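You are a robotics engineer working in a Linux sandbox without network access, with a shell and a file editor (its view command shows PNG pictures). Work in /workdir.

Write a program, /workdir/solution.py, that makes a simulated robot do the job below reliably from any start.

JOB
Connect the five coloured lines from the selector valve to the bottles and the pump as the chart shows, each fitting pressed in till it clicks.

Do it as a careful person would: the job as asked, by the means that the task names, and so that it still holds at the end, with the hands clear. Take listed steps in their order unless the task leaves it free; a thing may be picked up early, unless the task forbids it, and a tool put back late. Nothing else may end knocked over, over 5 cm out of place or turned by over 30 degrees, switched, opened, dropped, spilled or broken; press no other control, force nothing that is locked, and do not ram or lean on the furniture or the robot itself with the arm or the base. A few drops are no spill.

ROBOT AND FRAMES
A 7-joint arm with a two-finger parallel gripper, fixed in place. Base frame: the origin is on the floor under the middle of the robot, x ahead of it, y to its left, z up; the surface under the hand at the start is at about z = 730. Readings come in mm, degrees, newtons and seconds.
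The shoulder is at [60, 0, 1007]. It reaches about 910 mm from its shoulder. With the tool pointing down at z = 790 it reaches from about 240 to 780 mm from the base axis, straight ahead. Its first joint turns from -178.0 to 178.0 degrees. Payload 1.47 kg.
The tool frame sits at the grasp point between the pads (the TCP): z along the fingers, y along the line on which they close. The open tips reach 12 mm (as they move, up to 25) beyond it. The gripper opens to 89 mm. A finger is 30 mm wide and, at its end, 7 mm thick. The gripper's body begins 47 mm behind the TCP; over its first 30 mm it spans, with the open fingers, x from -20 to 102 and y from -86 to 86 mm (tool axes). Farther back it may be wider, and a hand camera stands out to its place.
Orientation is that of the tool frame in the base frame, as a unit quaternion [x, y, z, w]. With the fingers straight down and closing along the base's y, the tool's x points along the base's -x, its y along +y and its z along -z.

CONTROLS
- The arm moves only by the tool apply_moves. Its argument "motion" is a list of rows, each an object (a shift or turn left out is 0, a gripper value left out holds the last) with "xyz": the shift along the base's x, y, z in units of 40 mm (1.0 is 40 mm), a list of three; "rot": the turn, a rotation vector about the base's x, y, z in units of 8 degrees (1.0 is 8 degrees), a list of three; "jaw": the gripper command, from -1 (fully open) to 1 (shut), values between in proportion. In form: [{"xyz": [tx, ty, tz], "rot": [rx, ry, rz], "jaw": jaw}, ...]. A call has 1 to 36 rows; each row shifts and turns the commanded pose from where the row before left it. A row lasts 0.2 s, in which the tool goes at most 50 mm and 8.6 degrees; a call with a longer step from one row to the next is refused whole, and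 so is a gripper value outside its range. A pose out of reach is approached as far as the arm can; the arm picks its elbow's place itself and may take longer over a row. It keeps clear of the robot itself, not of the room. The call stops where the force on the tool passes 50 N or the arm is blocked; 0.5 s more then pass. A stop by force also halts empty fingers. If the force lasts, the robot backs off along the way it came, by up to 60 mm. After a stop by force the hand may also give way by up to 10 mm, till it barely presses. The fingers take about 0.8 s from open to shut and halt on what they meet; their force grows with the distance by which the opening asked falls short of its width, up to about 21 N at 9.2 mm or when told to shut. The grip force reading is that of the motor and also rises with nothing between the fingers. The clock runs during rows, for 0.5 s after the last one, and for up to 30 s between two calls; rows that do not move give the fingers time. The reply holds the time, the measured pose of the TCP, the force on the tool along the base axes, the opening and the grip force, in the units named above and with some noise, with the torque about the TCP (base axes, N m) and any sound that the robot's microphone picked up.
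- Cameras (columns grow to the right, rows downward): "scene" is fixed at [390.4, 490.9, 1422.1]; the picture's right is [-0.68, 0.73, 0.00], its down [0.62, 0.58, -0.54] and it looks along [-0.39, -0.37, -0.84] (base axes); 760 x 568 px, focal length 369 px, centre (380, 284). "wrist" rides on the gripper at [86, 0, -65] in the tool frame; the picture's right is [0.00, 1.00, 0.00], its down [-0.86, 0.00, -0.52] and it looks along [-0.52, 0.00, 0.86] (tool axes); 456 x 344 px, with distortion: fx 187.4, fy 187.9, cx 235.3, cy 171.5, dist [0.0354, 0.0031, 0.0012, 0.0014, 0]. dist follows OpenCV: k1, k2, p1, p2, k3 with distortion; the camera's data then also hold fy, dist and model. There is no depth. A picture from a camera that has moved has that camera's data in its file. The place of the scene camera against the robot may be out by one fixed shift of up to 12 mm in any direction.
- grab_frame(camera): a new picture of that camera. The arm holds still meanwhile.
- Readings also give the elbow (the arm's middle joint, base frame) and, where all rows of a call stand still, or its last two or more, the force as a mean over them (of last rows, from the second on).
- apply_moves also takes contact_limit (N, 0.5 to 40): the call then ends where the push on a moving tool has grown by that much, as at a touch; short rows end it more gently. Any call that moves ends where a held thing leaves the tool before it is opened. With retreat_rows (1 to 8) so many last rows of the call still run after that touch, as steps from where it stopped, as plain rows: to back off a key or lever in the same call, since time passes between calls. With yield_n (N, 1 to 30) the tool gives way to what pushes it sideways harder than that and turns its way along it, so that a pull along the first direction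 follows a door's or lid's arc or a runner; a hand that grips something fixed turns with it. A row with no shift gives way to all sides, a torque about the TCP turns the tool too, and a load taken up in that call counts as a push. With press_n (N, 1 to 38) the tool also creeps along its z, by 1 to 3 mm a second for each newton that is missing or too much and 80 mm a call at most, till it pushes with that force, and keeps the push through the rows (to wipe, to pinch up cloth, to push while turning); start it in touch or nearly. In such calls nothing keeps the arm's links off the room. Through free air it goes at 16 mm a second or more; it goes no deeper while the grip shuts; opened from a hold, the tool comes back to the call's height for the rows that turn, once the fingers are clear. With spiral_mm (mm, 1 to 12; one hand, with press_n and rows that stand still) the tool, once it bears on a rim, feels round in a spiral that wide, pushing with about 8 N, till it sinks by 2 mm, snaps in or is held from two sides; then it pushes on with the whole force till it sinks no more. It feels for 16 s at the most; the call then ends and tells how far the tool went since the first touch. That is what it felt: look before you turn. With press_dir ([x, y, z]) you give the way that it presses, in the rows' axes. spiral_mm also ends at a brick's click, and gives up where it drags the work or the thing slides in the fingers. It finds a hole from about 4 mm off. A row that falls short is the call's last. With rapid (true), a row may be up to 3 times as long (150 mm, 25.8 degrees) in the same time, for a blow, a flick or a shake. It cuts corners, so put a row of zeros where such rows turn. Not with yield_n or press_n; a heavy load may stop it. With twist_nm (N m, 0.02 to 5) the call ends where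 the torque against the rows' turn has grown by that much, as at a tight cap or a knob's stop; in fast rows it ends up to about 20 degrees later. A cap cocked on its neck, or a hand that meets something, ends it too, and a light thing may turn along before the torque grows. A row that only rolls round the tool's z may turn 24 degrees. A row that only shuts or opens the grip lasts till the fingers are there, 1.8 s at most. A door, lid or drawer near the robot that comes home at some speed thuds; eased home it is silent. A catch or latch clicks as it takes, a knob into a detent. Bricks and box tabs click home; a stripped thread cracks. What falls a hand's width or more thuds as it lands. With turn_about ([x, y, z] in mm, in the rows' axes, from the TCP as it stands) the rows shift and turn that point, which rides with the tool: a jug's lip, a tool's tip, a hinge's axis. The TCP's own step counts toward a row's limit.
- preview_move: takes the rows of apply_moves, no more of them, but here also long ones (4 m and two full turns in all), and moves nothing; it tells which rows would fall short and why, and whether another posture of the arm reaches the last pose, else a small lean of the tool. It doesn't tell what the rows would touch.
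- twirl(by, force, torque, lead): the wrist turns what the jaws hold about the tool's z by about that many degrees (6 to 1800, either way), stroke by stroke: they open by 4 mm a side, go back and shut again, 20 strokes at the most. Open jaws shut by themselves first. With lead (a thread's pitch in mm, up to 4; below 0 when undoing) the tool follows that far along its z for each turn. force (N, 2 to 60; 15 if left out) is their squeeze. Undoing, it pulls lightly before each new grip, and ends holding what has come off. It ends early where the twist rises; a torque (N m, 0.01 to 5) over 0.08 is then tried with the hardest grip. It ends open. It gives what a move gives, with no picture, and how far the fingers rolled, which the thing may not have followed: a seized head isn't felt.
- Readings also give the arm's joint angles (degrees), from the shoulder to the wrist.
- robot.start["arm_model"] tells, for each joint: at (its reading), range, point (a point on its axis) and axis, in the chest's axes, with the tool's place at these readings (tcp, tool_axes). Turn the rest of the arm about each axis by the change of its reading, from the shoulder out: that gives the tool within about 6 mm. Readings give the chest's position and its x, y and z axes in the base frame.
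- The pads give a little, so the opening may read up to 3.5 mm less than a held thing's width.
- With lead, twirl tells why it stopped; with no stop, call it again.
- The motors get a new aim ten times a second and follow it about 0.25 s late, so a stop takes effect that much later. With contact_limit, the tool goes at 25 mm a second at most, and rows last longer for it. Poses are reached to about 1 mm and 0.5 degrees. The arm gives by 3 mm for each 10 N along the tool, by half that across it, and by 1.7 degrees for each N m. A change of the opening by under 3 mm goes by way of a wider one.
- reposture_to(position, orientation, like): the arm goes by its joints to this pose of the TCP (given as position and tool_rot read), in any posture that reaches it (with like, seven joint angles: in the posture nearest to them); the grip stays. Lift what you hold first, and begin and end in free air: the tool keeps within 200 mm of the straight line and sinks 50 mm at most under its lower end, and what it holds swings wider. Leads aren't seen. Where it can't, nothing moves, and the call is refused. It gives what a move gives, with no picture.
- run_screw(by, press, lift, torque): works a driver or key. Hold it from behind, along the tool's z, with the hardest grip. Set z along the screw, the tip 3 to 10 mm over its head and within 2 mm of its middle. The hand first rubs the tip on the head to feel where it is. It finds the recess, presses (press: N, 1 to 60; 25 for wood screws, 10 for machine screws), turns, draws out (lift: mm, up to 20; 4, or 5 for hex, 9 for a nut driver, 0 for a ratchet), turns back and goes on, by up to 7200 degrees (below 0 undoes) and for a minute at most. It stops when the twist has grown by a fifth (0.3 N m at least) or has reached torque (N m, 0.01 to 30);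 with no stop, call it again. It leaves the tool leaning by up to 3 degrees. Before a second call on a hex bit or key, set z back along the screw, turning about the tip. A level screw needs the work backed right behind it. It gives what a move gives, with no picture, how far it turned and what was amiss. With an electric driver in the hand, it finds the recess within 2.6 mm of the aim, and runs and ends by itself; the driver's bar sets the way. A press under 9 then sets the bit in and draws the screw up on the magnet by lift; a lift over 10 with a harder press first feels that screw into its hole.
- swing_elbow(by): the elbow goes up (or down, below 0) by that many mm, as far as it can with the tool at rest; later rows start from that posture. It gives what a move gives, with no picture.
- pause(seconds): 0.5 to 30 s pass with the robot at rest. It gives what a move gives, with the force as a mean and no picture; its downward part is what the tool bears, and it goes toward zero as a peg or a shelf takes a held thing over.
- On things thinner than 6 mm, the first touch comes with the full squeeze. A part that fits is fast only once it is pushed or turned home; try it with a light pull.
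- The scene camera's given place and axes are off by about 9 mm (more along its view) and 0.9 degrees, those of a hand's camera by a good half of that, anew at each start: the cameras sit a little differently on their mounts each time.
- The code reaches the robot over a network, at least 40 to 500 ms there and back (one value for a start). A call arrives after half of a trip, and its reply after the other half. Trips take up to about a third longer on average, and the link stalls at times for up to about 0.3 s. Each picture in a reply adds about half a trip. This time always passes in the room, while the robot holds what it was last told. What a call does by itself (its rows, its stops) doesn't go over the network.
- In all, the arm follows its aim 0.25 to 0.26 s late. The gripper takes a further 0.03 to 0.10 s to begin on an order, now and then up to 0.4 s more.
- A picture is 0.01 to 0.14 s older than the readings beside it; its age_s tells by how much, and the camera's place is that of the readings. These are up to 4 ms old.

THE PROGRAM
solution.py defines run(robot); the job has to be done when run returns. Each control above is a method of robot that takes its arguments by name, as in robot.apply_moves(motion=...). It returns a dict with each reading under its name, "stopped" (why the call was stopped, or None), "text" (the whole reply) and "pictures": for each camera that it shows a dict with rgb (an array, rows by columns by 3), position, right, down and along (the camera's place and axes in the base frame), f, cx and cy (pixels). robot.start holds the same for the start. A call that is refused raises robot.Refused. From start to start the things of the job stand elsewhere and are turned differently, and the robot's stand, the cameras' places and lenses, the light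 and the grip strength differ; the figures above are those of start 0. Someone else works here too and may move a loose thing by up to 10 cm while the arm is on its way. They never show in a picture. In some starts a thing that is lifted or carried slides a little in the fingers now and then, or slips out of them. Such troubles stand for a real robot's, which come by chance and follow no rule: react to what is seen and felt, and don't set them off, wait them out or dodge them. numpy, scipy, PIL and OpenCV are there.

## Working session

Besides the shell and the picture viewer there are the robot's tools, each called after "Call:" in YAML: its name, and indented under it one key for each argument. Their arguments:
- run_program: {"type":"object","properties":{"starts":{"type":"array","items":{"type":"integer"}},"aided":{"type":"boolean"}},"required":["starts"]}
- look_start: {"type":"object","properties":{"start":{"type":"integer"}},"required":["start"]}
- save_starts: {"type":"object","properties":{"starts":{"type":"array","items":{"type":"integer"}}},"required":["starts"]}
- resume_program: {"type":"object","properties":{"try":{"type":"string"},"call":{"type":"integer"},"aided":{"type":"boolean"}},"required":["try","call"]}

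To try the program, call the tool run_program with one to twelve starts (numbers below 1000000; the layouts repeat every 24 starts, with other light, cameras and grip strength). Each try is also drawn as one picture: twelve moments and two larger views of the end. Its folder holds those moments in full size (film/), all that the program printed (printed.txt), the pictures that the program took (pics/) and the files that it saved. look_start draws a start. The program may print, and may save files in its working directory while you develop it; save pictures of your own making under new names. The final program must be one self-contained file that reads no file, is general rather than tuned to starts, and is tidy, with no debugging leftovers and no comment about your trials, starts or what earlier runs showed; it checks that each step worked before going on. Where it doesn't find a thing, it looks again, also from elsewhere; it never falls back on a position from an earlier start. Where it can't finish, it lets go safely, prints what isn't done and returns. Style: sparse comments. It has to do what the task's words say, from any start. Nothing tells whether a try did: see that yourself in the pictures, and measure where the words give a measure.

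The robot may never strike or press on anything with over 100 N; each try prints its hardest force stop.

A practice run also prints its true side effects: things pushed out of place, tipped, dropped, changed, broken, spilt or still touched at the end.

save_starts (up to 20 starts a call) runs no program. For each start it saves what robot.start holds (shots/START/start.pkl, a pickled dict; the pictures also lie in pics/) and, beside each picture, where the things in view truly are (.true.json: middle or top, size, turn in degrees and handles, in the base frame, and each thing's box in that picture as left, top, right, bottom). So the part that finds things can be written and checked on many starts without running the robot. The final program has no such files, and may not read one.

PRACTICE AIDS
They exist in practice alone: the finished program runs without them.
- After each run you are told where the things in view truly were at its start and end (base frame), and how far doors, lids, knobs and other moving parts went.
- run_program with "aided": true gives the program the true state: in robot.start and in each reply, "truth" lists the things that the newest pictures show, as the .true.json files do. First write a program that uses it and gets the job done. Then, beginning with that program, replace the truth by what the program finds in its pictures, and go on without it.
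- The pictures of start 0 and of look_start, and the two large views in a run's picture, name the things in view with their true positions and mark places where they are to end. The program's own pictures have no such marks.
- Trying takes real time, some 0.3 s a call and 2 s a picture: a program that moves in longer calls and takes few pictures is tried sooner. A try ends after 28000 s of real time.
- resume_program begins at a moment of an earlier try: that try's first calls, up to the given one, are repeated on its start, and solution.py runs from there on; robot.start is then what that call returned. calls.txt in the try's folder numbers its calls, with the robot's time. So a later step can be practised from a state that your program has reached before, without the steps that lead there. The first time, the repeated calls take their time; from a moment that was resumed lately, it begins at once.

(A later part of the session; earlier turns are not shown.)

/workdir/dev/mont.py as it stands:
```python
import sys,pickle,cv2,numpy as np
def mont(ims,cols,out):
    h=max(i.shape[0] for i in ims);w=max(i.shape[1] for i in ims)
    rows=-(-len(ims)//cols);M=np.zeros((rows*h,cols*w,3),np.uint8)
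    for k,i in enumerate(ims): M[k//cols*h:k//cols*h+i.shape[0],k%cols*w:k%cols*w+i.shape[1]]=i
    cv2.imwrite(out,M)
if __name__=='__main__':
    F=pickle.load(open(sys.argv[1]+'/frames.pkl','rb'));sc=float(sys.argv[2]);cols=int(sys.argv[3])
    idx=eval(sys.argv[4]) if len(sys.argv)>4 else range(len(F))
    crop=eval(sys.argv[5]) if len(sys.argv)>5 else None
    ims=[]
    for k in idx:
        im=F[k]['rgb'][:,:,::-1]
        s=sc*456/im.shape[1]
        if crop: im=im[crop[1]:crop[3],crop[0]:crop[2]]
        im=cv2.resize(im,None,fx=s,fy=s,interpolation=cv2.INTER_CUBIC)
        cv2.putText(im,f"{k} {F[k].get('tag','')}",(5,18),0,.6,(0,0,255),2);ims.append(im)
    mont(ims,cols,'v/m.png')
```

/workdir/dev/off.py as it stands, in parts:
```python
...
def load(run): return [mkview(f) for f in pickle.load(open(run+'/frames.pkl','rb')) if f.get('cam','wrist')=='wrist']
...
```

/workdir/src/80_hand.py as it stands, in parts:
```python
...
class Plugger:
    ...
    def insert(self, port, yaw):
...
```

Call:
run_program:
  starts: [2,3,7,9,16,19]
  aided: true

```text
start 2: the program ran to its end; ended at 1059 s after 851 calls; force stops 0; side effects: none; picture: runs/014_start2/film.png
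truly, at the start (base frame, mm): red line middle [156.0, 410.0, 732.0]; red fitting middle [14.0, 552.0, 736.0], turned 45.0 degrees; red fitting middle [297.0, 269.0, 736.0], turned 45.0 degrees; white line middle [218.0, 373.0, 732.0]; white fitting middle [91.0, 527.0, 736.0], turned 40.0 degrees; white fitting middle [346.0, 220.0, 736.0], turned 40.0 degrees; yellow line middle [189.0, 459.0, 733.0]; yellow fitting middle [49.0, 603.0, 736.0], turned 44.0 degrees; yellow fitting middle [334.0, 322.0, 737.0], turned 47.0 degrees; blue line middle [240.0, 422.0, 732.0]; blue fitting middle [118.0, 580.0, 736.0], turned 38.0 degrees; blue fitting middle [362.0, 263.0, 736.0], turned 38.0 degrees; green line middle [273.0, 504.0, 732.0]; green fitting middle [135.0, 649.0, 736.0], turned 44.0 degrees; green fitting middle [411.0, 359.0, 736.0], turned 44.0 degrees
truly, at the end (base frame, mm): red line middle [257.0, 633.0, 830.0]; red fitting middle [261.0, 650.0, 850.0], turned 112.0 degrees; red fitting middle [326.0, 596.0, 800.0], turned -117.0 degrees; white line middle [191.0, 352.0, 732.0]; white fitting middle [89.0, 519.0, 736.0], turned 23.0 degrees; white fitting middle [342.0, 226.0, 736.0], turned 60.0 degrees; yellow line middle [460.0, 424.0, 856.0]; yellow fitting middle [377.0, 545.0, 801.0], turned -40.0 degrees; yellow fitting middle [459.0, 303.0, 850.0], turned -169.0 degrees; blue line middle [291.0, 623.0, 856.0]; blue fitting middle [201.0, 710.0, 850.0], turned 67.0 degrees; blue fitting middle [304.0, 556.0, 801.0], turned -98.0 degrees; green line middle [430.0, 442.0, 842.0]; green fitting middle [337.0, 525.0, 800.0], turned -179.0 degrees; green fitting middle [479.0, 418.0, 850.0], turned -161.0 degrees
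467 580s v44] pull [ 0.28 -0.24 -7.25] 1.6
[473 588s v44] home [-0.81 -1.89 10.47] -0.6
[503 622s v48] blue WATER [([-146.0, 171.0, -54.0], 54.0, 90), ([-199.0, -220.0, -54.0], 33.0, 90)]
[503 622s v48] rooms [64. 67. 68.]
[503 622s v48] yaw 45 stops 7 lift 45.0
[515 638s v49] touch [ 0.12 -0.57 -0.13] [-0.01  0.04  0.4 ]
[518 640s v50] grasp [ 0.12 -0.57 -0.23] [ 0.03 -0.03  0.16] 13.0
[527 650s v51] hang [(array([-7.68,  0.13, 24.91]), 74), (array([ 90.56,  17.9 , 374.76]), 5)]
[548 678s v52] heard snap
[548 678s v52] press [0. 0.] -0.6/-0.5 0.7/1.5 2.4/2.2 2.8/3.2 4.2/4.1 4.8/5.8 5.3/7.5 6.2/9.3 6.6/9.8 10.5/8.6 [-0.45 -0.23]
[554 686s v52] pull [-0.35 -0.31 -8.59] 1.6
[560 695s v52] home [-0.77 -4.37 11.81] -0.3
[589 729s v56] blue 1 [([5.0, 205.0, 60.0], 67.0, 0), ([-90.0, -65.0, -52.0], 26.0, 80)]
[589 729s v56] rooms [2. 3.]
[589 729s v56] yaw 17 stops 3 lift 45.0
[601 745s v57] touch [-0.11 -0.16 -0.1 ] [-0.13 -0.2  -0.09]
[604 747s v58] grasp [-0.11 -0.16 -0.1 ] [-0.14  0.29  0.15] 12.8
[623 773s v59] press [0. 0.] -0.7/-0.1 -0.3/2.7 -0.1/6.1 -0.0/10.0 [-0.57  1.19]
[634 789s v59] heard snap
[634 789s v59] press [-1.18 -1.26] -0.4/0.5 -0.1/3.5 1.9/4.2 3.3/4.8 3.8/6.4 4.4/8.9 5.3/11.1 5.8/12.6 9.0/11.6 [-2.27 -0.81]
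[640 797s v59] pull [-0.43 -0.66 -5.23] 0.3
[646 805s v59] home [-0.59 -3.   12.81] -0.4
[676 839s v63] green BUFFER [([-84.0, 209.0, -54.0], 44.0, 90), ([-97.0, -190.0, -54.0], 39.0, 90)]
[676 839s v63] rooms [3. 5. 3.]
[676 839s v63] yaw -4 stops 7 lift 45.0
[689 859s v64] touch [ 0.2  -0.14  0.06] [-0.08  0.23  0.21]
[692 862s v65] grasp [ 0.3  -0.14 -0.04] [-0.03 -0.1  -0.26] 12.1
[711 884s v66] hang [(array([ 53.5 , -19.65, 380.77]), 7), (array([-7.01, -0.49, 22.81]), 80)]
[732 911s v67] heard snap
[732 911s v67] press [0. 0.] -0.2/0.5 1.2/2.3 2.9/4.1 3.6/5.9 4.5/8.3 4.8/8.9 7.7/8.1 [-0.41 -0.36]
[738 919s v67] pull [ 0.18 -0.44 -6.52] 1.0
[744 927s v67] home [-2.56 -2.14 12.4 ] -2.0
[774 960s v71] green 5 [([-221.0, -87.0, -54.0], 95.0, 90), ([-7.0, -198.0, 60.0], -161.0, 0)]
[774 960s v71] rooms [50. 55.]
[774 960s v71] yaw 24 stops 3 lift 45.0
[785 975s v72] touch [-0.12  0.22 -0.05] [ 0.2  -0.12  0.3 ]
[788 978s v73] grasp [-0.12  0.22 -0.05] [ 0.48 -0.01  0.04] 12.8
[810 1007s v74] heard snap
[810 1007s v74] press [0. 0.] -0.5/-0.3 1.3/1.6 2.5/2.8 3.7/3.5 4.5/6.0 5.3/7.4 6.1/9.9 9.2/7.9 [-0.45 -0.02]
[816 1016s v74] pull [-0.56 -0.94 -2.49] 0.3
[822 1024s v74] home [-1.06 -1.88 11.21] -1.2
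[851 1059s v78] real time 808 cpu 45

start 3: the program ran to its end; ended at 1508 s after 1013 calls; force stops 0; side effects: none; picture: runs/014_start3/film.png
truly, at the start (base frame, mm): red line middle [138.0, 409.0, 732.0]; red fitting middle [8.0, 560.0, 736.0], turned 41.0 degrees; red fitting middle [269.0, 258.0, 736.0], turned 41.0 degrees; white line middle [262.0, 456.0, 733.0]; white fitting middle [153.0, 624.0, 736.0], turned 37.0 degrees; white fitting middle [364.0, 284.0, 736.0], turned 32.0 degrees; yellow line middle [161.0, 459.0, 732.0]; yellow fitting middle [32.0, 612.0, 736.0], turned 40.0 degrees; yellow fitting middle [290.0, 307.0, 736.0], turned 40.0 degrees; blue line middle [206.0, 516.0, 732.0]; blue fitting middle [66.0, 657.0, 736.0], turned 44.0 degrees; blue fitting middle [346.0, 377.0, 736.0], turned 36.0 degrees; green line middle [237.0, 559.0, 732.0]; green fitting middle [104.0, 709.0, 736.0], turned 42.0 degrees; green fitting middle [369.0, 410.0, 736.0], turned 42.0 degrees
truly, at the end (base frame, mm): red line middle [218.0, 683.0, 831.0]; red fitting middle [226.0, 685.0, 850.0], turned 156.0 degrees; red fitting middle [290.0, 631.0, 800.0], turned -120.0 degrees; white line middle [164.0, 450.0, 732.0]; white fitting middle [140.0, 627.0, 736.0], turned -16.0 degrees; white fitting middle [305.0, 333.0, 736.0], turned 71.0 degrees; yellow line middle [418.0, 456.0, 856.0]; yellow fitting middle [342.0, 580.0, 800.0], turned -81.0 degrees; yellow fitting middle [424.0, 339.0, 850.0], turned -169.0 degrees; blue line middle [222.0, 677.0, 831.0]; blue fitting middle [165.0, 745.0, 850.0], turned 67.0 degrees; blue fitting middle [271.0, 592.0, 800.0], turned -75.0 degrees; green line middle [379.0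, 461.0, 788.0]; green fitting middle [230.0, 536.0, 738.0], turned 88.0 degrees; green fitting middle [442.0, 453.0, 853.0], turned -161.0 degrees
1 stops 3 lift 45.0
[756 1098s v72] touch [-0.08 -0.28  0.05] [ 0.07  0.14 -0.09]
[759 1100s v73] grasp [-0.08 -0.28 -0.05] [-0.19  0.16 -0.11] 12.3
[783 1140s v74] press [0. 0.] -0.7/0.0 1.6/-0.0 3.7/0.1 5.4/-0.5 7.4/-0.1 9.5/0.0 11.7/-0.0 12.4/2.6 12.5/5.7 12.5/9.4 [-0.07 -0.31]
[796 1162s v74] press [-0.85 -1.5 ] 0.6/0.0 1.9/0.2 3.7/0.1 5.7/0.0 7.3/0.2 9.8/0.3 11.8/0.3 12.1/3.0 12.2/4.6 12.3/8.3 [-0.97 -0.41]
[810 1184s v74] press [-1.72 -0.04] -0.4/-0.2 1.6/-0.2 4.1/-0.6 7.3/0.1 8.5/0.3 10.5/-0.4 11.8/-0.2 12.3/2.8 12.3/6.3 12.4/7.3 [-1.37 -0.01]
[822 1204s v74] press [1.72 0.04] 0.1/-0.3 2.0/-0.3 2.8/-0.3 5.0/-0.5 7.2/-0.1 8.6/-0.3 10.9/-0.2 12.2/1.7 12.2/5.6 12.3/7.9 [1.73 0.79]
[834 1224s v74] press [0.85 1.5 ] -0.1/-0.2 1.7/-0.0 3.9/0.1 5.1/-0.2 7.5/-0.1 9.5/-0.2 11.3/-0.3 12.1/2.4 12.1/6.4 12.2/8.8 [0.33 0.79]
[848 1246s v74] press [-2.58 -1.54] -0.3/-0.1 2.4/0.0 4.6/-0.2 6.5/0.3 8.4/-0.1 11.5/0.2 12.4/2.8 12.4/4.0 12.5/7.5 [-2.27 -2.01]
[858 1263s v74] press [2.58 1.54] -0.3/0.6 1.9/0.1 4.0/0.2 6.2/0.0 8.3/0.3 10.3/0.4 12.3/2.2 12.3/7.0 [3.53 1.49]
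[869 1281s v74] press [ 0.87 -1.46] -0.5/0.1 1.4/-0.0 4.1/-0.1 5.9/0.0 7.4/-0.0 9.6/-0.1 11.6/-0.0 12.3/2.8 12.4/6.8 [ 1.73 -0.51]
[883 1304s v74] press [-0.87  1.46] 0.3/0.2 2.2/0.2 4.3/0.1 6.4/0.0 8.2/0.1 10.2/0.1 12.2/0.2 12.3/4.1 12.4/7.5 [-0.67  1.79]
[895 1323s v74] press [-1.7 -3. ] -0.0/-0.1 1.4/0.1 3.5/0.0 5.6/-0.1 7.5/0.2 9.5/-0.2 12.1/0.1 12.2/2.0 12.2/6.8 [-0.77 -2.91]
[910 1348s v74] press [-3.45 -0.08] -0.2/-0.0 1.9/-0.1 4.3/-0.2 5.4/-0.2 7.4/-0.4 9.4/-0.3 11.6/-0.1 12.4/2.2 12.4/4.9 12.5/8.2 [-3.97  0.79]
[921 1366s v74] press [3.45 0.08] -0.0/-0.1 2.2/-0.0 4.2/0.2 6.7/-0.0 8.5/0.1 10.6/0.1 11.7/0.1 12.2/2.9 12.3/6.7 [4.43 1.09]
[936 1390s v74] press [1.7 3. ] -0.3/0.4 1.2/0.1 3.9/0.2 5.3/0.3 7.6/0.3 9.7/0.3 11.4/-0.0 12.3/2.9 12.4/6.2 12.4/10.3 [0.93 3.19]
[947 1408s v74] press [-3.43 -3.04] -0.1/0.0 1.8/0.2 3.4/0.1 5.2/0.2 7.7/0.1 9.8/0.2 11.8/0.0 12.3/3.3 12.3/6.7 [-3.07 -2.61]
[962 1433s v74] press [-4.3  -1.58] -0.1/-0.2 1.9/-0.1 4.0/0.1 5.8/0.2 7.9/0.3 9.9/-0.1 12.4/0.3 12.5/3.3 12.6/5.7 12.6/7.0 [-4.17 -0.61]
[976 1456s v74] press [4.3  1.58] -0.4/0.2 1.8/-0.1 3.8/-0.1 5.8/-0.2 7.6/0.1 10.1/0.2 12.1/-0.1 12.3/3.4 12.4/7.2 [3.93 0.89]
[991 1480s v74] press [3.43 3.04] -0.3/-0.1 2.7/-0.1 4.1/0.3 5.8/0.1 8.1/0.0 9.2/-0.0 11.2/0.1 12.4/2.3 12.4/5.6 12.5/8.5 [3.13 3.19]
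[992 1482s v74] TROUBLE the fitting did not go in
[1000 1493s v74] heard thud
[1013 1508s v77] real time 1028 cpu 27

start 7: the program ran to its end; ended at 378 s after 307 calls; force stops 0; side effects: none; picture: runs/014_start7/film.png
truly, at the start (base frame, mm): red line middle [115.0, 421.0, 732.0]; red fitting middle [-20.0, 568.0, 736.0], turned 43.0 degrees; red fitting middle [251.0, 274.0, 736.0], turned 43.0 degrees; white line middle [120.0, 483.0, 732.0]; white fitting middle [-21.0, 625.0, 736.0], turned 45.0 degrees; white fitting middle [262.0, 342.0, 736.0], turned 45.0 degrees; yellow line middle [146.0, 525.0, 732.0]; yellow fitting middle [3.0, 666.0, 736.0], turned 45.0 degrees; yellow fitting middle [288.0, 384.0, 736.0], turned 45.0 degrees; blue line middle [172.0, 551.0, 732.0]; blue fitting middle [30.0, 692.0, 736.0], turned 45.0 degrees; blue fitting middle [313.0, 409.0, 736.0], turned 45.0 degrees; green line middle [214.0, 584.0, 732.0]; green fitting middle [76.0, 729.0, 736.0], turned 44.0 degrees; green fitting middle [353.0, 440.0, 736.0], turned 44.0 degrees
truly, at the end (base frame, mm): red line middle [181.0, 706.0, 832.0]; red fitting middle [190.0, 720.0, 850.0], turned 113.0 degrees; red fitting middle [255.0, 667.0, 800.0], turned -112.0 degrees; white line middle [177.0, 570.0, 736.0]; white fitting middle [-7.0, 617.0, 736.0], turned 73.0 degrees; white fitting middle [259.0, 451.0, 738.0], turned -48.0 degrees; yellow line middle [146.0, 525.0, 732.0]; yellow fitting middle [3.0, 666.0, 736.0], turned 45.0 degrees; yellow fitting middle [288.0, 384.0, 736.0], turned 45.0 degrees; blue line middle [172.0, 551.0, 732.0]; blue fitting middle [30.0, 692.0, 736.0], turned 45.0 degrees; blue fitting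 middle [313.0, 409.0, 736.0], turned 45.0 degrees; green line middle [214.0, 584.0, 732.0]; green fitting middle [76.0, 729.0, 736.0], turned 44.0 degrees; green fitting middle [353.0, 440.0, 736.0], turned 44.0 degrees; line chart middle [550.0, 717.0, 863.0], turned -31.0 degrees
.14 -0.11 -0.15]
[127 146s v18] grasp [ 0.21 -0.43 -0.15] [ 0.3   0.05 -0.01] 12.0
[130 151s v18] posture [ 52.   1.  13. 145. -10.  39. -48.] [66.3, 0.7, -1.5, 144.6, -9.5, 38.9, -48.2]
[153 183s v19] heard snap
[153 183s v19] press [0. 0.] -0.1/-0.1 1.8/1.3 2.8/2.8 3.7/4.0 4.9/5.6 5.4/6.3 5.9/7.2 6.8/9.4 7.0/10.5 11.0/8.9 [0.02 0.19]
[159 192s v19] pull [-1.65 -3.93 -2.21] 1.2
[165 200s v19] home [-0.14 -1.55 11.47] -0.3
[173 212s v19] stopped apply_moves stopped in row 3: the held thing left the tool; the commanded pose is now the measured one
[198 238s v23] red DMF [([-258.0, 184.0, -54.0], 114.0, 86), ([12.0, 36.0, 9.0], -113.0, 1)]
[198 238s v23] rooms [100. 109. 118.]
[198 238s v23] yaw 45 stops 3 lift 45.0
[210 255s v24] touch [0.22 0.18 0.17] [0.01 0.14 0.05]
[213 257s v25] grasp [0.22 0.18 0.17] [-0.19 -0.03 -0.48] 12.2
[237 291s v26] heard snap
[237 291s v26] press [0. 0.] -0.2/-0.3 3.1/-0.1 4.3/1.5 5.4/3.1 6.8/4.5 7.7/5.6 8.0/6.4 8.9/9.0 11.4/10.5 12.6/8.7 [-0.6  -0.28]
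[243 300s v26] pull [-1.97 -0.09 -8.2 ] 2.0
[249 309s v26] home [-2.19 -4.26 12.29] -0.9
[278 342s v30] white PUMP [([-212.0, 202.0, -55.0], 45.0, 90), ([-213.0, -198.0, -55.0], 45.0, 90)]
[278 342s v30] rooms [59. 58. 58.]
[278 342s v30] yaw 24 stops 3 lift 45.0
[291 360s v31] touch [-0.17  0.17 -0.03] [ 0.28 -0.08  0.88]
[294 362s v32] grasp [-0.17  0.27 -0.03] [-0.04 -0.08  0.13] 12.5
[300 370s v32] posture [ 19.   2.  53. 149.  56.   3. -63.] [40.7, 1.2, 31.6, 148.5, 55.2, 3.2, -61.8]
[300 370s v32] REFUSED reposture_to it found no way there; nothing moved
[301 373s v32] REFUSED reposture_to it found no way there; nothing moved
[302 376s v32] REFUSED reposture_to it found no way there; nothing moved
[303 376s v32] TROUBLE the hand was held up on its way
[304 378s v32] heard thud
Traceback (most recent call last):
  File "solution.py", line 862, in run
    try: _run(_Spy(robot))
         ~~~~^^^^^^^^^^^^^
  File "solution.py", line 807, in run
    views = survey()
  File "solution.py", line 798, in survey
    arm.travel(at_height(arm.position, max(arm.position[2], TABLE + 190)), arm.stance)
    ~~~~~~~~~~^^^^^^^^^^^^^^^^^^^^^^^^^^^^^^^^^^^^^^^^^^^^^^^^^^^^^^^^^^^^^^^^^^^^^^^^
  File "solution.py", line 275, in travel
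    self.follow(self.way_to(position, stance))
    ~~~~~~~~~~~^^^^^^^^^^^^^^^^^^^^^^^^^^^^^^^
  File "solution.py", line 247, in follow
    raise Trouble("the arm has no way there")
<run_path>.Trouble: the arm has no way there
[304 378s v32] real time 259 cpu 13

start 9: the program ran to its end; ended at 1113 s after 755 calls; force stops 1, the hardest at 50 N; side effects: none; picture: runs/014_start9/film.png
truly, at the start (base frame, mm): red line middle [129.0, 424.0, 732.0]; red fitting middle [-14.0, 564.0, 736.0], turned 46.0 degrees; red fitting middle [272.0, 284.0, 736.0], turned 46.0 degrees; white line middle [155.0, 463.0, 732.0]; white fitting middle [13.0, 605.0, 736.0], turned 45.0 degrees; white fitting middle [296.0, 322.0, 736.0], turned 45.0 degrees; yellow line middle [173.0, 498.0, 732.0]; yellow fitting middle [31.0, 639.0, 736.0], turned 45.0 degrees; yellow fitting middle [314.0, 356.0, 736.0], turned 45.0 degrees; blue line middle [204.0, 516.0, 732.0]; blue fitting middle [61.0, 656.0, 736.0], turned 46.0 degrees; blue fitting middle [347.0, 377.0, 736.0], turned 46.0 degrees; green line middle [233.0, 551.0, 732.0]; green fitting middle [88.0, 689.0, 736.0], turned 46.0 degrees; green fitting middle [378.0, 414.0, 736.0], turned 46.0 degrees
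truly, at the end (base frame, mm): red line middle [204.0, 688.0, 832.0]; red fitting middle [165.0, 745.0, 850.0], turned 112.0 degrees; red fitting middle [290.0, 631.0, 800.0], turned -119.0 degrees; white line middle [341.0, 624.0, 833.0]; white fitting middle [226.0, 685.0, 850.0], turned 68.0 degrees; white fitting middle [364.0, 645.0, 736.0], turned -152.0 degrees; yellow line middle [419.0, 457.0, 856.0]; yellow fitting middle [342.0, 580.0, 800.0], turned -81.0 degrees; yellow fitting middle [424.0, 339.0, 850.0], turned -168.0 degrees; blue line middle [222.0, 530.0, 732.0]; blue fitting middle [65.0, 651.0, 736.0], turned 56.0 degrees; blue fitting middle [345.0, 378.0, 736.0], turned 28.0 degrees; green line middle [233.0, 551.0, 732.0]; green fitting middle [88.0, 689.0, 736.0], turned 46.0 degrees; green fitting middle [378.0, 414.0, 736.0], turned 46.0 degrees; line chart middle [530.0, 715.0, 863.0], turned -33.0 degrees
.7/5.4 -1.7/7.3 -1.6/-31.9 -1.3/-30.0 -1.0/-27.3 -0.9/-25.3 -0.7/-23.2 -0.6/-20.8 -0.3/-18.4 -0.0/-15.9 0.2/-14.1 0.4/-12.2 1.0/-9.6 1.2/-7.9 1.5/-5.5 1.4/-2.5 1.5/-1.5 [-0.12  1.14]
[528 771s v45] press [ 1.16 -3.25] -3.2/2.7 -2.9/5.4 -2.6/8.3 [ 3.08 -3.36]
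[542 794s v45] press [-2.19 -2.67] -3.4/2.4 -3.2/4.0 -3.0/6.2 -2.6/9.2 -2.1/12.8 -2.1/13.9 -1.7/16.8 -1.6/19.8 -1.3/21.4 [-0.82 -2.36]
[550 807s v45] press [2.19 2.67] -2.2/1.9 -1.7/5.0 -1.5/6.8 [0.18 3.74]
[558 820s v45] press [-1.16  3.25] -2.2/2.6 -1.7/5.6 -1.4/8.4 [-0.42  3.44]
[566 833s v45] press [ 0.07 -4.58] -4.4/3.9 -4.3/5.3 -4.0/8.4 [ 2.98 -6.56]
[574 846s v45] press [-1.61 -4.29] -3.4/2.8 -3.2/5.2 -2.9/8.0 [ 3.88 -5.96]
[577 851s v45] stopped apply_moves stopped in row 3: the force on the tool passed its limit at 50 N (the readings are from after the stop); the commanded pose is now the measured one
[582 859s v45] press [1.61 4.29] -2.4/1.6 -2.1/3.8 -1.9/7.2 [5.18 1.54]
[590 872s v45] press [-0.07  4.58] -0.7/1.3 -0.2/4.7 0.1/6.6 [-0.72  5.64]
[591 873s v45] TROUBLE the fitting did not go in
[612 900s v48] yellow WASTE [([-165.0, 226.0, -54.0], 45.0, 90), ([-166.0, -174.0, -54.0], 43.0, 90)]
[612 900s v48] rooms [48. 47. 44.]
[612 900s v48] yaw -11 stops 7 lift 45.0
[625 920s v49] touch [ 0.39  0.05 -0.13] [0.22 0.01 0.01]
[628 922s v50] grasp [ 0.29  0.15 -0.13] [0.16 0.04 0.02] 12.8
[640 939s v51] hang [(array([ 46.31, -41.74, 377.74]), 9), (array([-6.5 ,  0.17, 25.49]), 74)]
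[660 970s v52] heard snap
[660 970s v52] press [0. 0.] -0.5/0.7 1.5/2.3 2.4/3.8 3.7/5.3 4.6/8.3 5.5/10.5 9.1/8.2 [-0.5   0.18]
[664 976s v52] pull [ 0.51  0.36 -3.34] 0.4
[670 986s v52] home [-1.7  -0.85 12.85] -0.9
[700 1027s v56] yellow 4 [([-227.0, -50.0, -54.0], -95.0, 90), ([-101.0, -265.0, 60.0], -168.0, 0)]
[700 1027s v56] rooms [77. 83.]
[700 1027s v56] yaw 31 stops 3 lift 45.0
[711 1044s v57] touch [ 0.38  0.08 -0.05] [0.2  0.02 0.36]
[714 1047s v58] grasp [ 0.38  0.18 -0.05] [0.07 0.08 0.1 ] 12.6
[735 1081s v59] heard snap
[735 1081s v59] press [0. 0.] 0.7/0.1 1.8/1.4 3.1/2.8 4.5/4.1 4.9/5.7 5.7/7.8 6.3/9.4 8.9/8.7 10.7/8.2 [-0.79 -0.5 ]
[739 1087s v59] pull [ 0.09  0.64 -5.55] 0.5
[745 1097s v59] home [-1.19 -0.94 10.21] -0.4
Traceback (most recent call last):
  File "solution.py", line 862, in run
    try: _run(_Spy(robot))
         ~~~~^^^^^^^^^^^^^
  File "solution.py", line 805, in run
    for port in (ports[a], ports[z]):
                 ~~~~~^^^
KeyError: 'WATER'
[755 1112s v60] real time 748 cpu 21

start 16: the program ran to its end; ended at 154 s after 132 calls; force stops 0; side effects: none; picture: runs/014_start16/film.png
truly, at the start (base frame, mm): red line middle [124.0, 334.0, 732.0]; red fitting middle [-19.0, 474.0, 736.0], turned 46.0 degrees; red fitting middle [267.0, 195.0, 736.0], turned 46.0 degrees; white line middle [186.0, 345.0, 732.0]; white fitting middle [47.0, 489.0, 736.0], turned 44.0 degrees; white fitting middle [325.0, 201.0, 736.0], turned 44.0 degrees; yellow line middle [163.0, 426.0, 732.0]; yellow fitting middle [22.0, 568.0, 736.0], turned 45.0 degrees; yellow fitting middle [304.0, 285.0, 736.0], turned 45.0 degrees; blue line middle [207.0, 445.0, 732.0]; blue fitting middle [66.0, 586.0, 736.0],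 turned 45.0 degrees; blue fitting middle [349.0, 303.0, 736.0], turned 45.0 degrees; green line middle [233.0, 484.0, 732.0]; green fitting middle [95.0, 629.0, 736.0], turned 44.0 degrees; green fitting middle [371.0, 339.0, 736.0], turned 44.0 degrees
truly, at the end (base frame, mm): red line middle [143.0, 496.0, 736.0]; red fitting middle [274.0, 428.0, 737.0], turned 1.0 degrees; white line middle [186.0, 345.0, 732.0]; white fitting middle [47.0, 489.0, 736.0], turned 44.0 degrees; white fitting middle [325.0, 201.0, 736.0], turned 44.0 degrees; yellow line middle [163.0, 426.0, 732.0]; yellow fitting middle [304.0, 285.0, 736.0], turned 45.0 degrees; blue line middle [207.0, 445.0, 732.0]; blue fitting middle [66.0, 586.0, 736.0], turned 45.0 degrees; blue fitting middle [349.0, 303.0, 736.0], turned 45.0 degrees; green line middle [233.0, 484.0, 732.0]; green fitting middle [95.0, 629.0, 736.0], turned 44.0 degrees; green fitting middle [371.0, 339.0, 736.0], turned 44.0 degrees; line chart middle [512.0, 657.0, 863.0], turned -38.0 degrees; manifold cover middle [46.0, 831.0, 739.0], turned -45.0 degrees; stopcock middle [169.0, 873.0, 753.0], turned -45.0 degrees
[7 7s v1] valve? [array([317.3, 532. , 790. ])]
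[14 16s v2] digits [0.69 0.82]
[21 23s v3] calib 10 0.007 [-3.1  -0.81  4.08  0.15 -0.16  0.02] [305.88 526.45 794.15] 38.83
[27 30s v4] calib 15 0.01 [-3.99 -1.12  5.8  -0.1  -0.02  0.05] [305.42 526.28 796.88] 38.03
[34 38s v5] calib 20 0.026 [-2.49 -1.02 12.74  0.27 -0.02  0.14] [307.26 526.67 789.52] 38.13
[46 53s v6] calib 25 0.038 [-2.35 -0.82 13.13  0.29 -0.05  0.4 ] [307.23 526.67 790.  ] 37.99
[82 90s v12] calib 57 0.054 [-1.36 -0.56 12.73  0.35 -0.3   0.31] [307.27 526.68 790.  ] 38.0
[82 90s v12] [[-100.9, -264.9, 50.5], [-5.8, -198.2, 50.0], [-41.8, -112.1, 39.6], [3.9, 119.9, 50.4], [3.7, 204.7, 50.6]]
[103 115s v15] tour (array([293.08, 286.27, 730.  ]), 360, np.float64(44.98928348110681), 41) the arm has no way there
[103 115s v15] red 2 [([-263.0, -206.0, -54.0], 46.0, 90), ([-268.0, 193.0, -54.0], 46.0, 90)]
[103 115s v15] rooms [101.  98.]
[103 115s v15] yaw 38 stops 3 lift 45.0
[118 136s v16] touch [-0.34 -0.29 -0.05] [-0.33  0.18  1.22]
[121 139s v17] grasp [ 0.56 -0.59  0.05] [-0.1  -0.26 -0.03] 12.4
[127 148s v17] REFUSED reposture_to it found no way there; nothing moved
[128 151s v17] REFUSED reposture_to it found no way there; nothing moved
[129 153s v17] TROUBLE the hand was held up on its way
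Traceback (most recent call last):
  File "solution.py", line 862, in run
    try: _run(_Spy(robot))
         ~~~~^^^^^^^^^^^^^
  File "solution.py", line 807, in run
    views = survey()
  File "solution.py", line 798, in survey
    arm.travel(at_height(arm.position, max(arm.position[2], TABLE + 190)), arm.stance)
    ~~~~~~~~~~^^^^^^^^^^^^^^^^^^^^^^^^^^^^^^^^^^^^^^^^^^^^^^^^^^^^^^^^^^^^^^^^^^^^^^^^
  File "solution.py", line 275, in travel
    self.follow(self.way_to(position, stance))
    ~~~~~~~~~~~^^^^^^^^^^^^^^^^^^^^^^^^^^^^^^^
  File "solution.py", line 247, in follow
    raise Trouble("the arm has no way there")
<run_path>.Trouble: the arm has no way there
[130 154s v17] real time 88 cpu 8

start 19: the program ran to its end; ended at 1118 s after 679 calls; force stops 4, the hardest at 51 N; side effects: none; picture: runs/014_start19/film.png
truly, at the start (base frame, mm): red line middle [206.0, 280.0, 732.0]; red fitting middle [71.0, 427.0, 736.0], turned 43.0 degrees; red fitting middle [341.0, 132.0, 736.0], turned 42.0 degrees; white line middle [162.0, 366.0, 732.0]; white fitting middle [20.0, 507.0, 736.0], turned 45.0 degrees; white fitting middle [304.0, 224.0, 736.0], turned 45.0 degrees; yellow line middle [210.0, 378.0, 732.0]; yellow fitting middle [70.0, 520.0, 736.0], turned 46.0 degrees; yellow fitting middle [331.0, 221.0, 736.0], turned 30.0 degrees; blue line middle [278.0, 351.0, 732.0]; blue fitting middle [157.0, 509.0, 736.0], turned 37.0 degrees; blue fitting middle [398.0, 190.0, 736.0], turned 33.0 degrees; green line middle [276.0, 438.0, 732.0]; green fitting middle [146.0, 590.0, 736.0], turned 40.0 degrees; green fitting middle [405.0, 285.0, 736.0], turned 40.0 degrees
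truly, at the end (base frame, mm): red line middle [193.0, 459.0, 786.0]; red fitting middle [43.0, 350.0, 719.0], turned 122.0 degrees; red fitting middle [325.0, 525.0, 800.0], turned -117.0 degrees; white line middle [287.0, 475.0, 794.0]; white fitting middle [250.0, 351.0, 736.0], turned -101.0 degrees; yellow line middle [457.0, 372.0, 886.0]; yellow fitting middle [377.0, 474.0, 800.0], turned -50.0 degrees; yellow fitting middle [459.0, 233.0, 850.0], turned -77.0 degrees; blue line middle [279.0, 351.0, 732.0]; blue fitting middle [398.0, 191.0, 736.0], turned 33.0 degrees; green line middle [276.0, 438.0, 732.0]; green fitting middle [405.0, 285.0, 736.0], turned 40.0 degrees; line chart middle [552.0, 541.0, 863.0], turned -58.0 degrees

[476 778s v38] press [2.16 2.69] -3.1/2.8 -2.6/6.3 -2.2/9.3 -1.8/11.6 -1.1/13.2 -0.8/15.0 0.6/15.7 1.0/18.8 1.2/20.8 [0.66 5.71]
[483 790s v38] press [-1.2   3.23] -2.1/4.0 -1.7/6.8 [0.06 3.51]
[491 804s v38] press [ 0.12 -4.58] -3.4/3.4 -3.1/5.3 -2.8/8.4 [-3.44 -1.49]
[499 818s v38] press [-1.56 -4.31] -3.3/3.2 -2.9/6.4 -2.6/8.6 [-3.24 -2.19]
[508 835s v38] press [1.56 4.31] -2.5/2.2 -2.3/3.5 -2.0/5.7 -1.8/7.7 [1.46 1.31]
[510 838s v38] stopped apply_moves stopped in row 3: the force on the tool passed its limit at 50 N (the readings are from after the stop); the commanded pose is now the measured one
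[524 862s v38] press [-0.12  4.58] -1.2/1.7 -0.7/4.3 -0.2/6.8 1.2/8.8 1.7/12.1 1.7/15.4 3.6/14.3 4.1/16.8 6.5/18.5 7.5/19.8 8.1/20.5 [-6.64 10.31]
[525 865s v38] TROUBLE the fitting did not go in
[533 877s v38] heard thud
[540 886s v40] tour (array([332.32, 250.95, 730.  ]), 360, np.float64(45.831049791564226), 41) the arm has no way there
[540 886s v40] yellow WASTE [([-170.0, 216.0, -54.0], 46.0, 90), ([-202.0, -182.0, -54.0], 33.0, 90)]
[540 886s v40] rooms [54. 53. 53.]
[540 886s v40] yaw 81 stops 7 lift 45.0
[552 908s v41] touch [0.16 0.32 0.07] [0.28 0.17 0.06]
[555 911s v42] grasp [0.16 0.42 0.17] [0.08 0.38 0.61] 12.7
[564 925s v43] hang [(array([ -7.3 ,  95.51, 363.25]), 21), (array([-6.93, -0.14, 24.69]), 74)]
[586 963s v44] heard snap
[586 963s v44] press [0. 0.] -0.5/-0.2 1.0/1.7 2.9/3.4 3.8/5.1 4.3/6.8 5.1/7.6 7.5/8.4 9.6/8.0 [-0.22 -0.19]
[592 973s v44] pull [-0.02 -1.13 -2.4 ] 0.3
[598 984s v44] home [-1.03 -0.75 14.37] -0.3
[622 1023s v47] tour (array([332.32, 250.95, 730.  ]), 360, np.float64(45.831049791564226), 41) the arm has no way there
[622 1023s v47] yellow 4 [([-175.0, -69.0, -54.0], -89.0, 90), ([-105.0, -263.0, 60.0], -77.0, 0)]
[622 1023s v47] rooms [38. 44.]
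[622 1023s v47] yaw 18 stops 3 lift 45.0
[635 1045s v48] touch [-0.37  0.24 -0.05] [-0.07 -0.23  0.35]
[638 1048s v49] grasp [-0.37  0.24 -0.05] [ 0.26 -0.12  0.04] 12.3
[658 1083s v50] heard snap
[658 1083s v50] press [0. 0.] 0.5/0.3 1.8/2.1 2.6/3.3 4.1/4.7 4.4/5.4 5.7/8.5 6.5/10.9 9.8/8.0 [-0.12  0.03]
[662 1090s v50] pull [-0.65 -0.09 -5.33] 0.4
[668 1101s v50] home [-2.68 -3.12 12.62] -1.0
Traceback (most recent call last):
  File "solution.py", line 862, in run
    try: _run(_Spy(robot))
         ~~~~^^^^^^^^^^^^^
  File "solution.py", line 805, in run
    for port in (ports[a], ports[z]):
                 ~~~~~^^^
KeyError: 'WATER'
[678 1117s v51] real time 800 cpu 22
```

```bash
cd /workdir; for s in 2 3 9 19; do echo == $s; grep -v "press \|heard snap\|pull\|home\|touch\|calib\|digits\|valve?" runs/014_start$s/printed.txt | cut -c1-150 | grep -v "grasp.* 1[23]\.[0-9]$" | head -42; done
```

```text
== 2
[83 84s v12] [[-102.5, -264.5, 49.7], [-7.0, -198.1, 49.3], [-42.5, -111.7, 39.4], [4.5, 119.7, 50.9], [5.2, 204.8, 50.3]]
[110 114s v16] red 2 [([-239.0, 227.0, -54.0], 45.0, 90), ([-241.0, -173.0, -54.0], 45.0, 90)]
[110 114s v16] rooms [94. 94.]
[110 114s v16] yaw 38 stops 3 lift 45.0
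[194 219s v23] red DMF [([-232.0, 230.0, -54.0], 105.0, 90), ([12.0, 36.0, 10.0], -117.0, 0)]
[194 219s v23] rooms [ 88.  94. 102.]
[194 219s v23] yaw 45 stops 3 lift 45.0
[257 302s v27] posture [ 71.   0.   0. 130. -69.  19.  86.] [58.0, 0.1, 13.2, 130.2, -68.2, 19.7, 85.9]
[271 315s v30] white PUMP [([-201.0, 154.0, -54.0], 38.0, 90), ([-241.0, -244.0, -54.0], 43.0, 90)]
[271 315s v30] rooms [60. 57. 55.]
[271 315s v30] TROUBLE the arm has no way from the fitting to its port
[290 354s v33] yellow WASTE [([-178.0, 238.0, -54.0], 44.0, 90), ([-177.0, -162.0, -53.0], 47.0, 88)]
[290 354s v33] rooms [62. 62. 58.]
[290 354s v33] yaw -11 stops 7 lift 45.0
[317 386s v36] hang [(array([ 44.39,  -6.  , 378.86]), 4), (array([-7.26, -0.2 , 24.79]), 73)]
[377 459s v41] yellow 4 [([-144.0, 9.0, -50.0], -118.0, 68), ([-103.0, -265.0, 60.0], -169.0, 1)]
[377 459s v41] rooms [29. 31.]
[377 459s v41] yaw 24 stops 3 lift 45.0
[503 622s v48] blue WATER [([-146.0, 171.0, -54.0], 54.0, 90), ([-199.0, -220.0, -54.0], 33.0, 90)]
[503 622s v48] rooms [64. 67. 68.]
[503 622s v48] yaw 45 stops 7 lift 45.0
[527 650s v51] hang [(array([-7.68,  0.13, 24.91]), 74), (array([ 90.56,  17.9 , 374.76]), 5)]
[589 729s v56] blue 1 [([5.0, 205.0, 60.0], 67.0, 0), ([-90.0, -65.0, -52.0], 26.0, 80)]
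[589 729s v56] rooms [2. 3.]
[589 729s v56] yaw 17 stops 3 lift 45.0
[676 839s v63] green BUFFER [([-84.0, 209.0, -54.0], 44.0, 90), ([-97.0, -190.0, -54.0], 39.0, 90)]
[676 839s v63] rooms [3. 5. 3.]
[676 839s v63] yaw -4 stops 7 lift 45.0
[711 884s v66] hang [(array([ 53.5 , -19.65, 380.77]), 7), (array([-7.01, -0.49, 22.81]), 80)]
[774 960s v71] green 5 [([-221.0, -87.0, -54.0], 95.0, 90), ([-7.0, -198.0, 60.0], -161.0, 0)]
[774 960s v71] rooms [50. 55.]
[774 960s v71] yaw 24 stops 3 lift 45.0
[851 1059s v78] real time 808 cpu 45
== 3
[82 103s v12] [[-100.4, -265.3, 49.7], [-5.7, -198.1, 50.1], [-41.8, -112.3, 39.5], [3.3, 119.4, 51.8], [3.4, 204.7, 50.8]]
[109 138s v16] red 2 [([-239.0, 185.0, -54.0], 41.0, 90), ([-267.0, -213.0, -54.0], 41.0, 90)]
[109 138s v16] rooms [97. 96.]
[109 138s v16] yaw 38 stops 3 lift 45.0
[128 166s v18] posture [ 43.  -0.  18. 146. -10.  39. -49.] [60.0, 0.0, 0.7, 145.6, -9.6, 38.8, -49.4]
[129 168s v18] posture [ 34.   1.  27. 146.   7.  30. -50.] [59.7, 0.6, 1.4, 145.8, 7.9, 29.8, -49.9]
[192 262s v23] red DMF [([-247.0, 200.0, -54.0], 112.0, 90), ([11.0, 36.0, 10.0], -120.0, 0)]
[192 262s v23] rooms [ 93. 101. 111.]
[192 262s v23] yaw 45 stops 3 lift 45.0
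[268 374s v30] white PUMP [([-91.0, 128.0, -54.0], 37.0, 90), ([-181.0, -262.0, -54.0], 32.0, 90)]
[268 374s v30] rooms [-7. -9. -9.]
[268 374s v30] TROUBLE no room
[287 398s v33] yellow WASTE [([-185.0, 205.0, -54.0], 41.0, 90), ([-217.0, -193.0, -54.0], 40.0, 90)]
[287 398s v33] rooms [65. 65. 65.]
[287 398s v33] yaw -11 stops 7 lift 45.0
[317 441s v36] hang [(array([ 19.67, -91.65, 367.18]), 19), (array([-7.24,  0.08, 24.99]), 74)]
[372 522s v41] yellow 4 [([-175.0, -35.0, -54.0], -110.0, 90), ([-100.0, -265.0, 60.0], -169.0, 1)]
[372 522s v41] rooms [49. 50.]
[372 522s v41] yaw 31 stops 3 lift 45.0
[451 639s v48] blue WATER [([-129.0, 213.0, -54.0], 44.0, 90), ([-128.0, -183.0, -54.0], 37.0, 90)]
[451 639s v48] rooms [47. 45. 45.]
[451 639s v48] yaw 45 stops 7 lift 45.0
[480 680s v51] hang [(array([-7.45,  0.06, 25.05]), 74), (array([ 32.52,  -6.41, 379.81]), 8)]
[545 777s v56] blue 1 [([3.0, 205.0, 60.0], 67.0, 0), ([-186.0, 35.0, -54.0], -17.0, 90)]
[545 777s v56] rooms [33. 39.]
[545 777s v56] yaw 38 stops 3 lift 45.0
[619 888s v63] green BUFFER [([-66.0, 223.0, -54.0], 42.0, 90), ([-89.0, -176.0, -54.0], 42.0, 90)]
[619 888s v63] rooms [-7. -1.  7.]
[619 888s v63] yaw -4 stops 7 lift 45.0
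[653 938s v66] hang [(array([ 52.5 , -14.02, 383.68]), 6), (array([-7.46,  0.01, 21.58]), 86)]
[744 1079s v71] green 5 [([-223.0, -26.0, -51.0], 109.0, 72), ([-7.0, -197.0, 63.0], -161.0, 4)]
[744 1079s v71] rooms [36. 42.]
[744 1079s v71] yaw 31 stops 3 lift 45.0
[992 1482s v74] TROUBLE the fitting did not go in
[1000 1493s v74] heard thud
[1013 1508s v77] real time 1028 cpu 27
== 9
[70 90s v10] false port Port(kind='pump', point=array([356.56, 488.29, 830.  ]), yaw=0.0, name='', plugged=False)
[97 125s v14] false port Port(kind='bottle', point=array([687.56, 318.29, 840.  ]), yaw=0.0, name='', plugged=False)
[119 154s v17] [[-101.8, -264.7, 49.6], [-6.5, -198.0, 49.7], [4.6, 120.1, 50.0], [4.8, 205.0, 50.1]]
[141 183s v21] red 2 [([-250.0, 205.0, -54.0], 46.0, 90), ([-247.0, -196.0, -54.0], 46.0, 90)]
[141 183s v21] rooms [91. 91.]
[141 183s v21] yaw 38 stops 3 lift 45.0
[224 307s v28] red DMF [([-244.0, 210.0, -53.0], 106.0, 85), ([13.0, 36.0, 10.0], -119.0, 1)]
[224 307s v28] rooms [ 97. 105. 114.]
[224 307s v28] yaw 45 stops 3 lift 45.0
[304 424s v35] white PUMP [([-202.0, 214.0, -54.0], 46.0, 90), ([-203.0, -186.0, -54.0], 45.0, 90)]
[304 424s v35] rooms [118. 118. 118.]
[304 424s v35] yaw 45 stops 3 lift 45.0
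[389 548s v42] white 3 [([5.0, 120.0, 60.0], 68.0, 2), ([-172.0, -124.0, -52.0], -156.0, 79)]
[389 548s v42] rooms [57. 62.]
[389 548s v42] yaw 80 stops 3 lift 45.0
[505 734s v45] stopped apply_moves stopped in row 4: the arm was blocked (hand on something outside); the commanded pose is now the measured one
[577 851s v45] stopped apply_moves stopped in row 3: the force on the tool passed its limit at 50 N (the readings are from after the stop); the comman
[591 873s v45] TROUBLE the fitting did not go in
[612 900s v48] yellow WASTE [([-165.0, 226.0, -54.0], 45.0, 90), ([-166.0, -174.0, -54.0], 43.0, 90)]
[612 900s v48] rooms [48. 47. 44.]
[612 900s v48] yaw -11 stops 7 lift 45.0
[640 939s v51] hang [(array([ 46.31, -41.74, 377.74]), 9), (array([-6.5 ,  0.17, 25.49]), 74)]
[700 1027s v56] yellow 4 [([-227.0, -50.0, -54.0], -95.0, 90), ([-101.0, -265.0, 60.0], -168.0, 0)]
[700 1027s v56] rooms [77. 83.]
[700 1027s v56] yaw 31 stops 3 lift 45.0
Traceback (most recent call last):
  File "solution.py", line 862, in run
    try: _run(_Spy(robot))
         ~~~~^^^^^^^^^^^^^
  File "solution.py", line 805, in run
    for port in (ports[a], ports[z]):
                 ~~~~~^^^
KeyError: 'WATER'
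[755 1112s v60] real time 748 cpu 21
== 19
[106 151s v16] [[-104.7, -263.7, 49.1], [-8.6, -198.0, 49.3], [5.7, 119.9, 50.2], [6.9, 204.9, 50.2]]
[122 176s v19] tour (array([332.32, 250.95, 730.  ]), 360, np.float64(45.831049791564226), 41) the arm has no way there
[122 176s v19] red 2 [([-236.0, 150.0, -54.0], 43.0, 90), ([-259.0, -249.0, -54.0], 42.0, 90)]
[122 176s v19] rooms [72. 71.]
[122 176s v19] yaw 39 stops 3 lift 45.0
[146 216s v21] REFUSED reposture_to it found no way there; nothing moved
[200 311s v25] tour (array([332.32, 250.95, 730.  ]), 360, np.float64(45.831049791564226), 41) the arm has no way there
[200 311s v25] red DMF [([-307.0, 121.0, -61.0], 124.0, 68), ([12.0, 35.0, 10.0], -118.0, 1)]
[200 311s v25] rooms [125. 136. 149.]
[200 311s v25] yaw 46 stops 3 lift 45.0
[213 331s v27] grasp [-0.45 -0.65  0.67] [-2.77 -1.46  3.11] 6.4
[215 336s v27] TROUBLE the fitting slipped out of the fingers
[230 356s v29] tour (array([332.32, 250.95, 730.  ]), 360, np.float64(45.831049791564226), 41) the arm has no way there
[230 356s v29] white PUMP [([-214.0, 242.0, -54.0], 45.0, 90), ([-219.0, -158.0, -54.0], 45.0, 90)]
[230 356s v29] rooms [133. 134. 134.]
[230 356s v29] yaw 39 stops 3 lift 45.0
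[294 462s v33] posture [  92.   -3.  -12.  139. -105.   34.  129.] [79.2, -3.1, 0.2, 139.3, -104.7, 33.6, 129.0]
[303 474s v35] tour (array([332.32, 250.95, 730.  ]), 360, np.float64(45.831049791564226), 41) the arm has no way there
[303 474s v35] white 3 [([6.0, 120.0, 60.0], 61.0, 0), ([-184.0, -88.0, -53.0], -7.0, 88)]
[303 474s v35] rooms [16. 26.]
[303 474s v35] yaw 81 stops 3 lift 45.0
[384 615s v38] stopped apply_moves stopped in row 2: the force on the tool passed its limit at 51 N (the readings are from after the stop); the comman
[448 729s v38] stopped apply_moves stopped in row 4: the force on the tool passed its limit at 51 N (the readings are from after the stop); the comman
[463 754s v38] stopped apply_moves stopped in row 2: the force on the tool passed its limit at 50 N (the readings are from after the stop); the comman
[510 838s v38] stopped apply_moves stopped in row 3: the force on the tool passed its limit at 50 N (the readings are from after the stop); the comman
[525 865s v38] TROUBLE the fitting did not go in
[533 877s v38] heard thud
[540 886s v40] tour (array([332.32, 250.95, 730.  ]), 360, np.float64(45.831049791564226), 41) the arm has no way there
[540 886s v40] yellow WASTE [([-170.0, 216.0, -54.0], 46.0, 90), ([-202.0, -182.0, -54.0], 33.0, 90)]
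[540 886s v40] rooms [54. 53. 53.]
[540 886s v40] yaw 81 stops 7 lift 45.0
[564 925s v43] hang [(array([ -7.3 ,  95.51, 363.25]), 21), (array([-6.93, -0.14, 24.69]), 74)]
[622 1023s v47] tour (array([332.32, 250.95, 730.  ]), 360, np.float64(45.831049791564226), 41) the arm has no way there
[622 1023s v47] yellow 4 [([-175.0, -69.0, -54.0], -89.0, 90), ([-105.0, -263.0, 60.0], -77.0, 0)]
[622 1023s v47] rooms [38. 44.]
[622 1023s v47] yaw 18 stops 3 lift 45.0
Traceback (most recent call last):
  File "solution.py", line 862, in run
    try: _run(_Spy(robot))
         ~~~~^^^^^^^^^^^^^
  File "solution.py", line 805, in run
    for port in (ports[a], ports[z]):
```

```bash
cd /workdir && python3 - <<'EOF'
import sys,pickle,cv2
sys.path.insert(0,'dev')
from mont import mont
ims=[]
for s,ks in ((2,[28,33,39,46,54,61,69,76]),(3,[28,41,48,56,63,70,73,74]),(9,[7,8]),(19,[7,8])):
    F=pickle.load(open(f'runs/014_start{s}/frames.pkl','rb'))
    for k in ks:
        im=F[k]['rgb'][:,:,::-1].copy();cv2.putText(im,f"s{s}:{k} {F[k]['info'].get('step','')} {F[k]['info'].get('port','')}",(3,14),0,.5,(0,0,255),2);ims.append(im)
mont(ims,4,'v/m.png')
EOF
```

```text
(no output)
```

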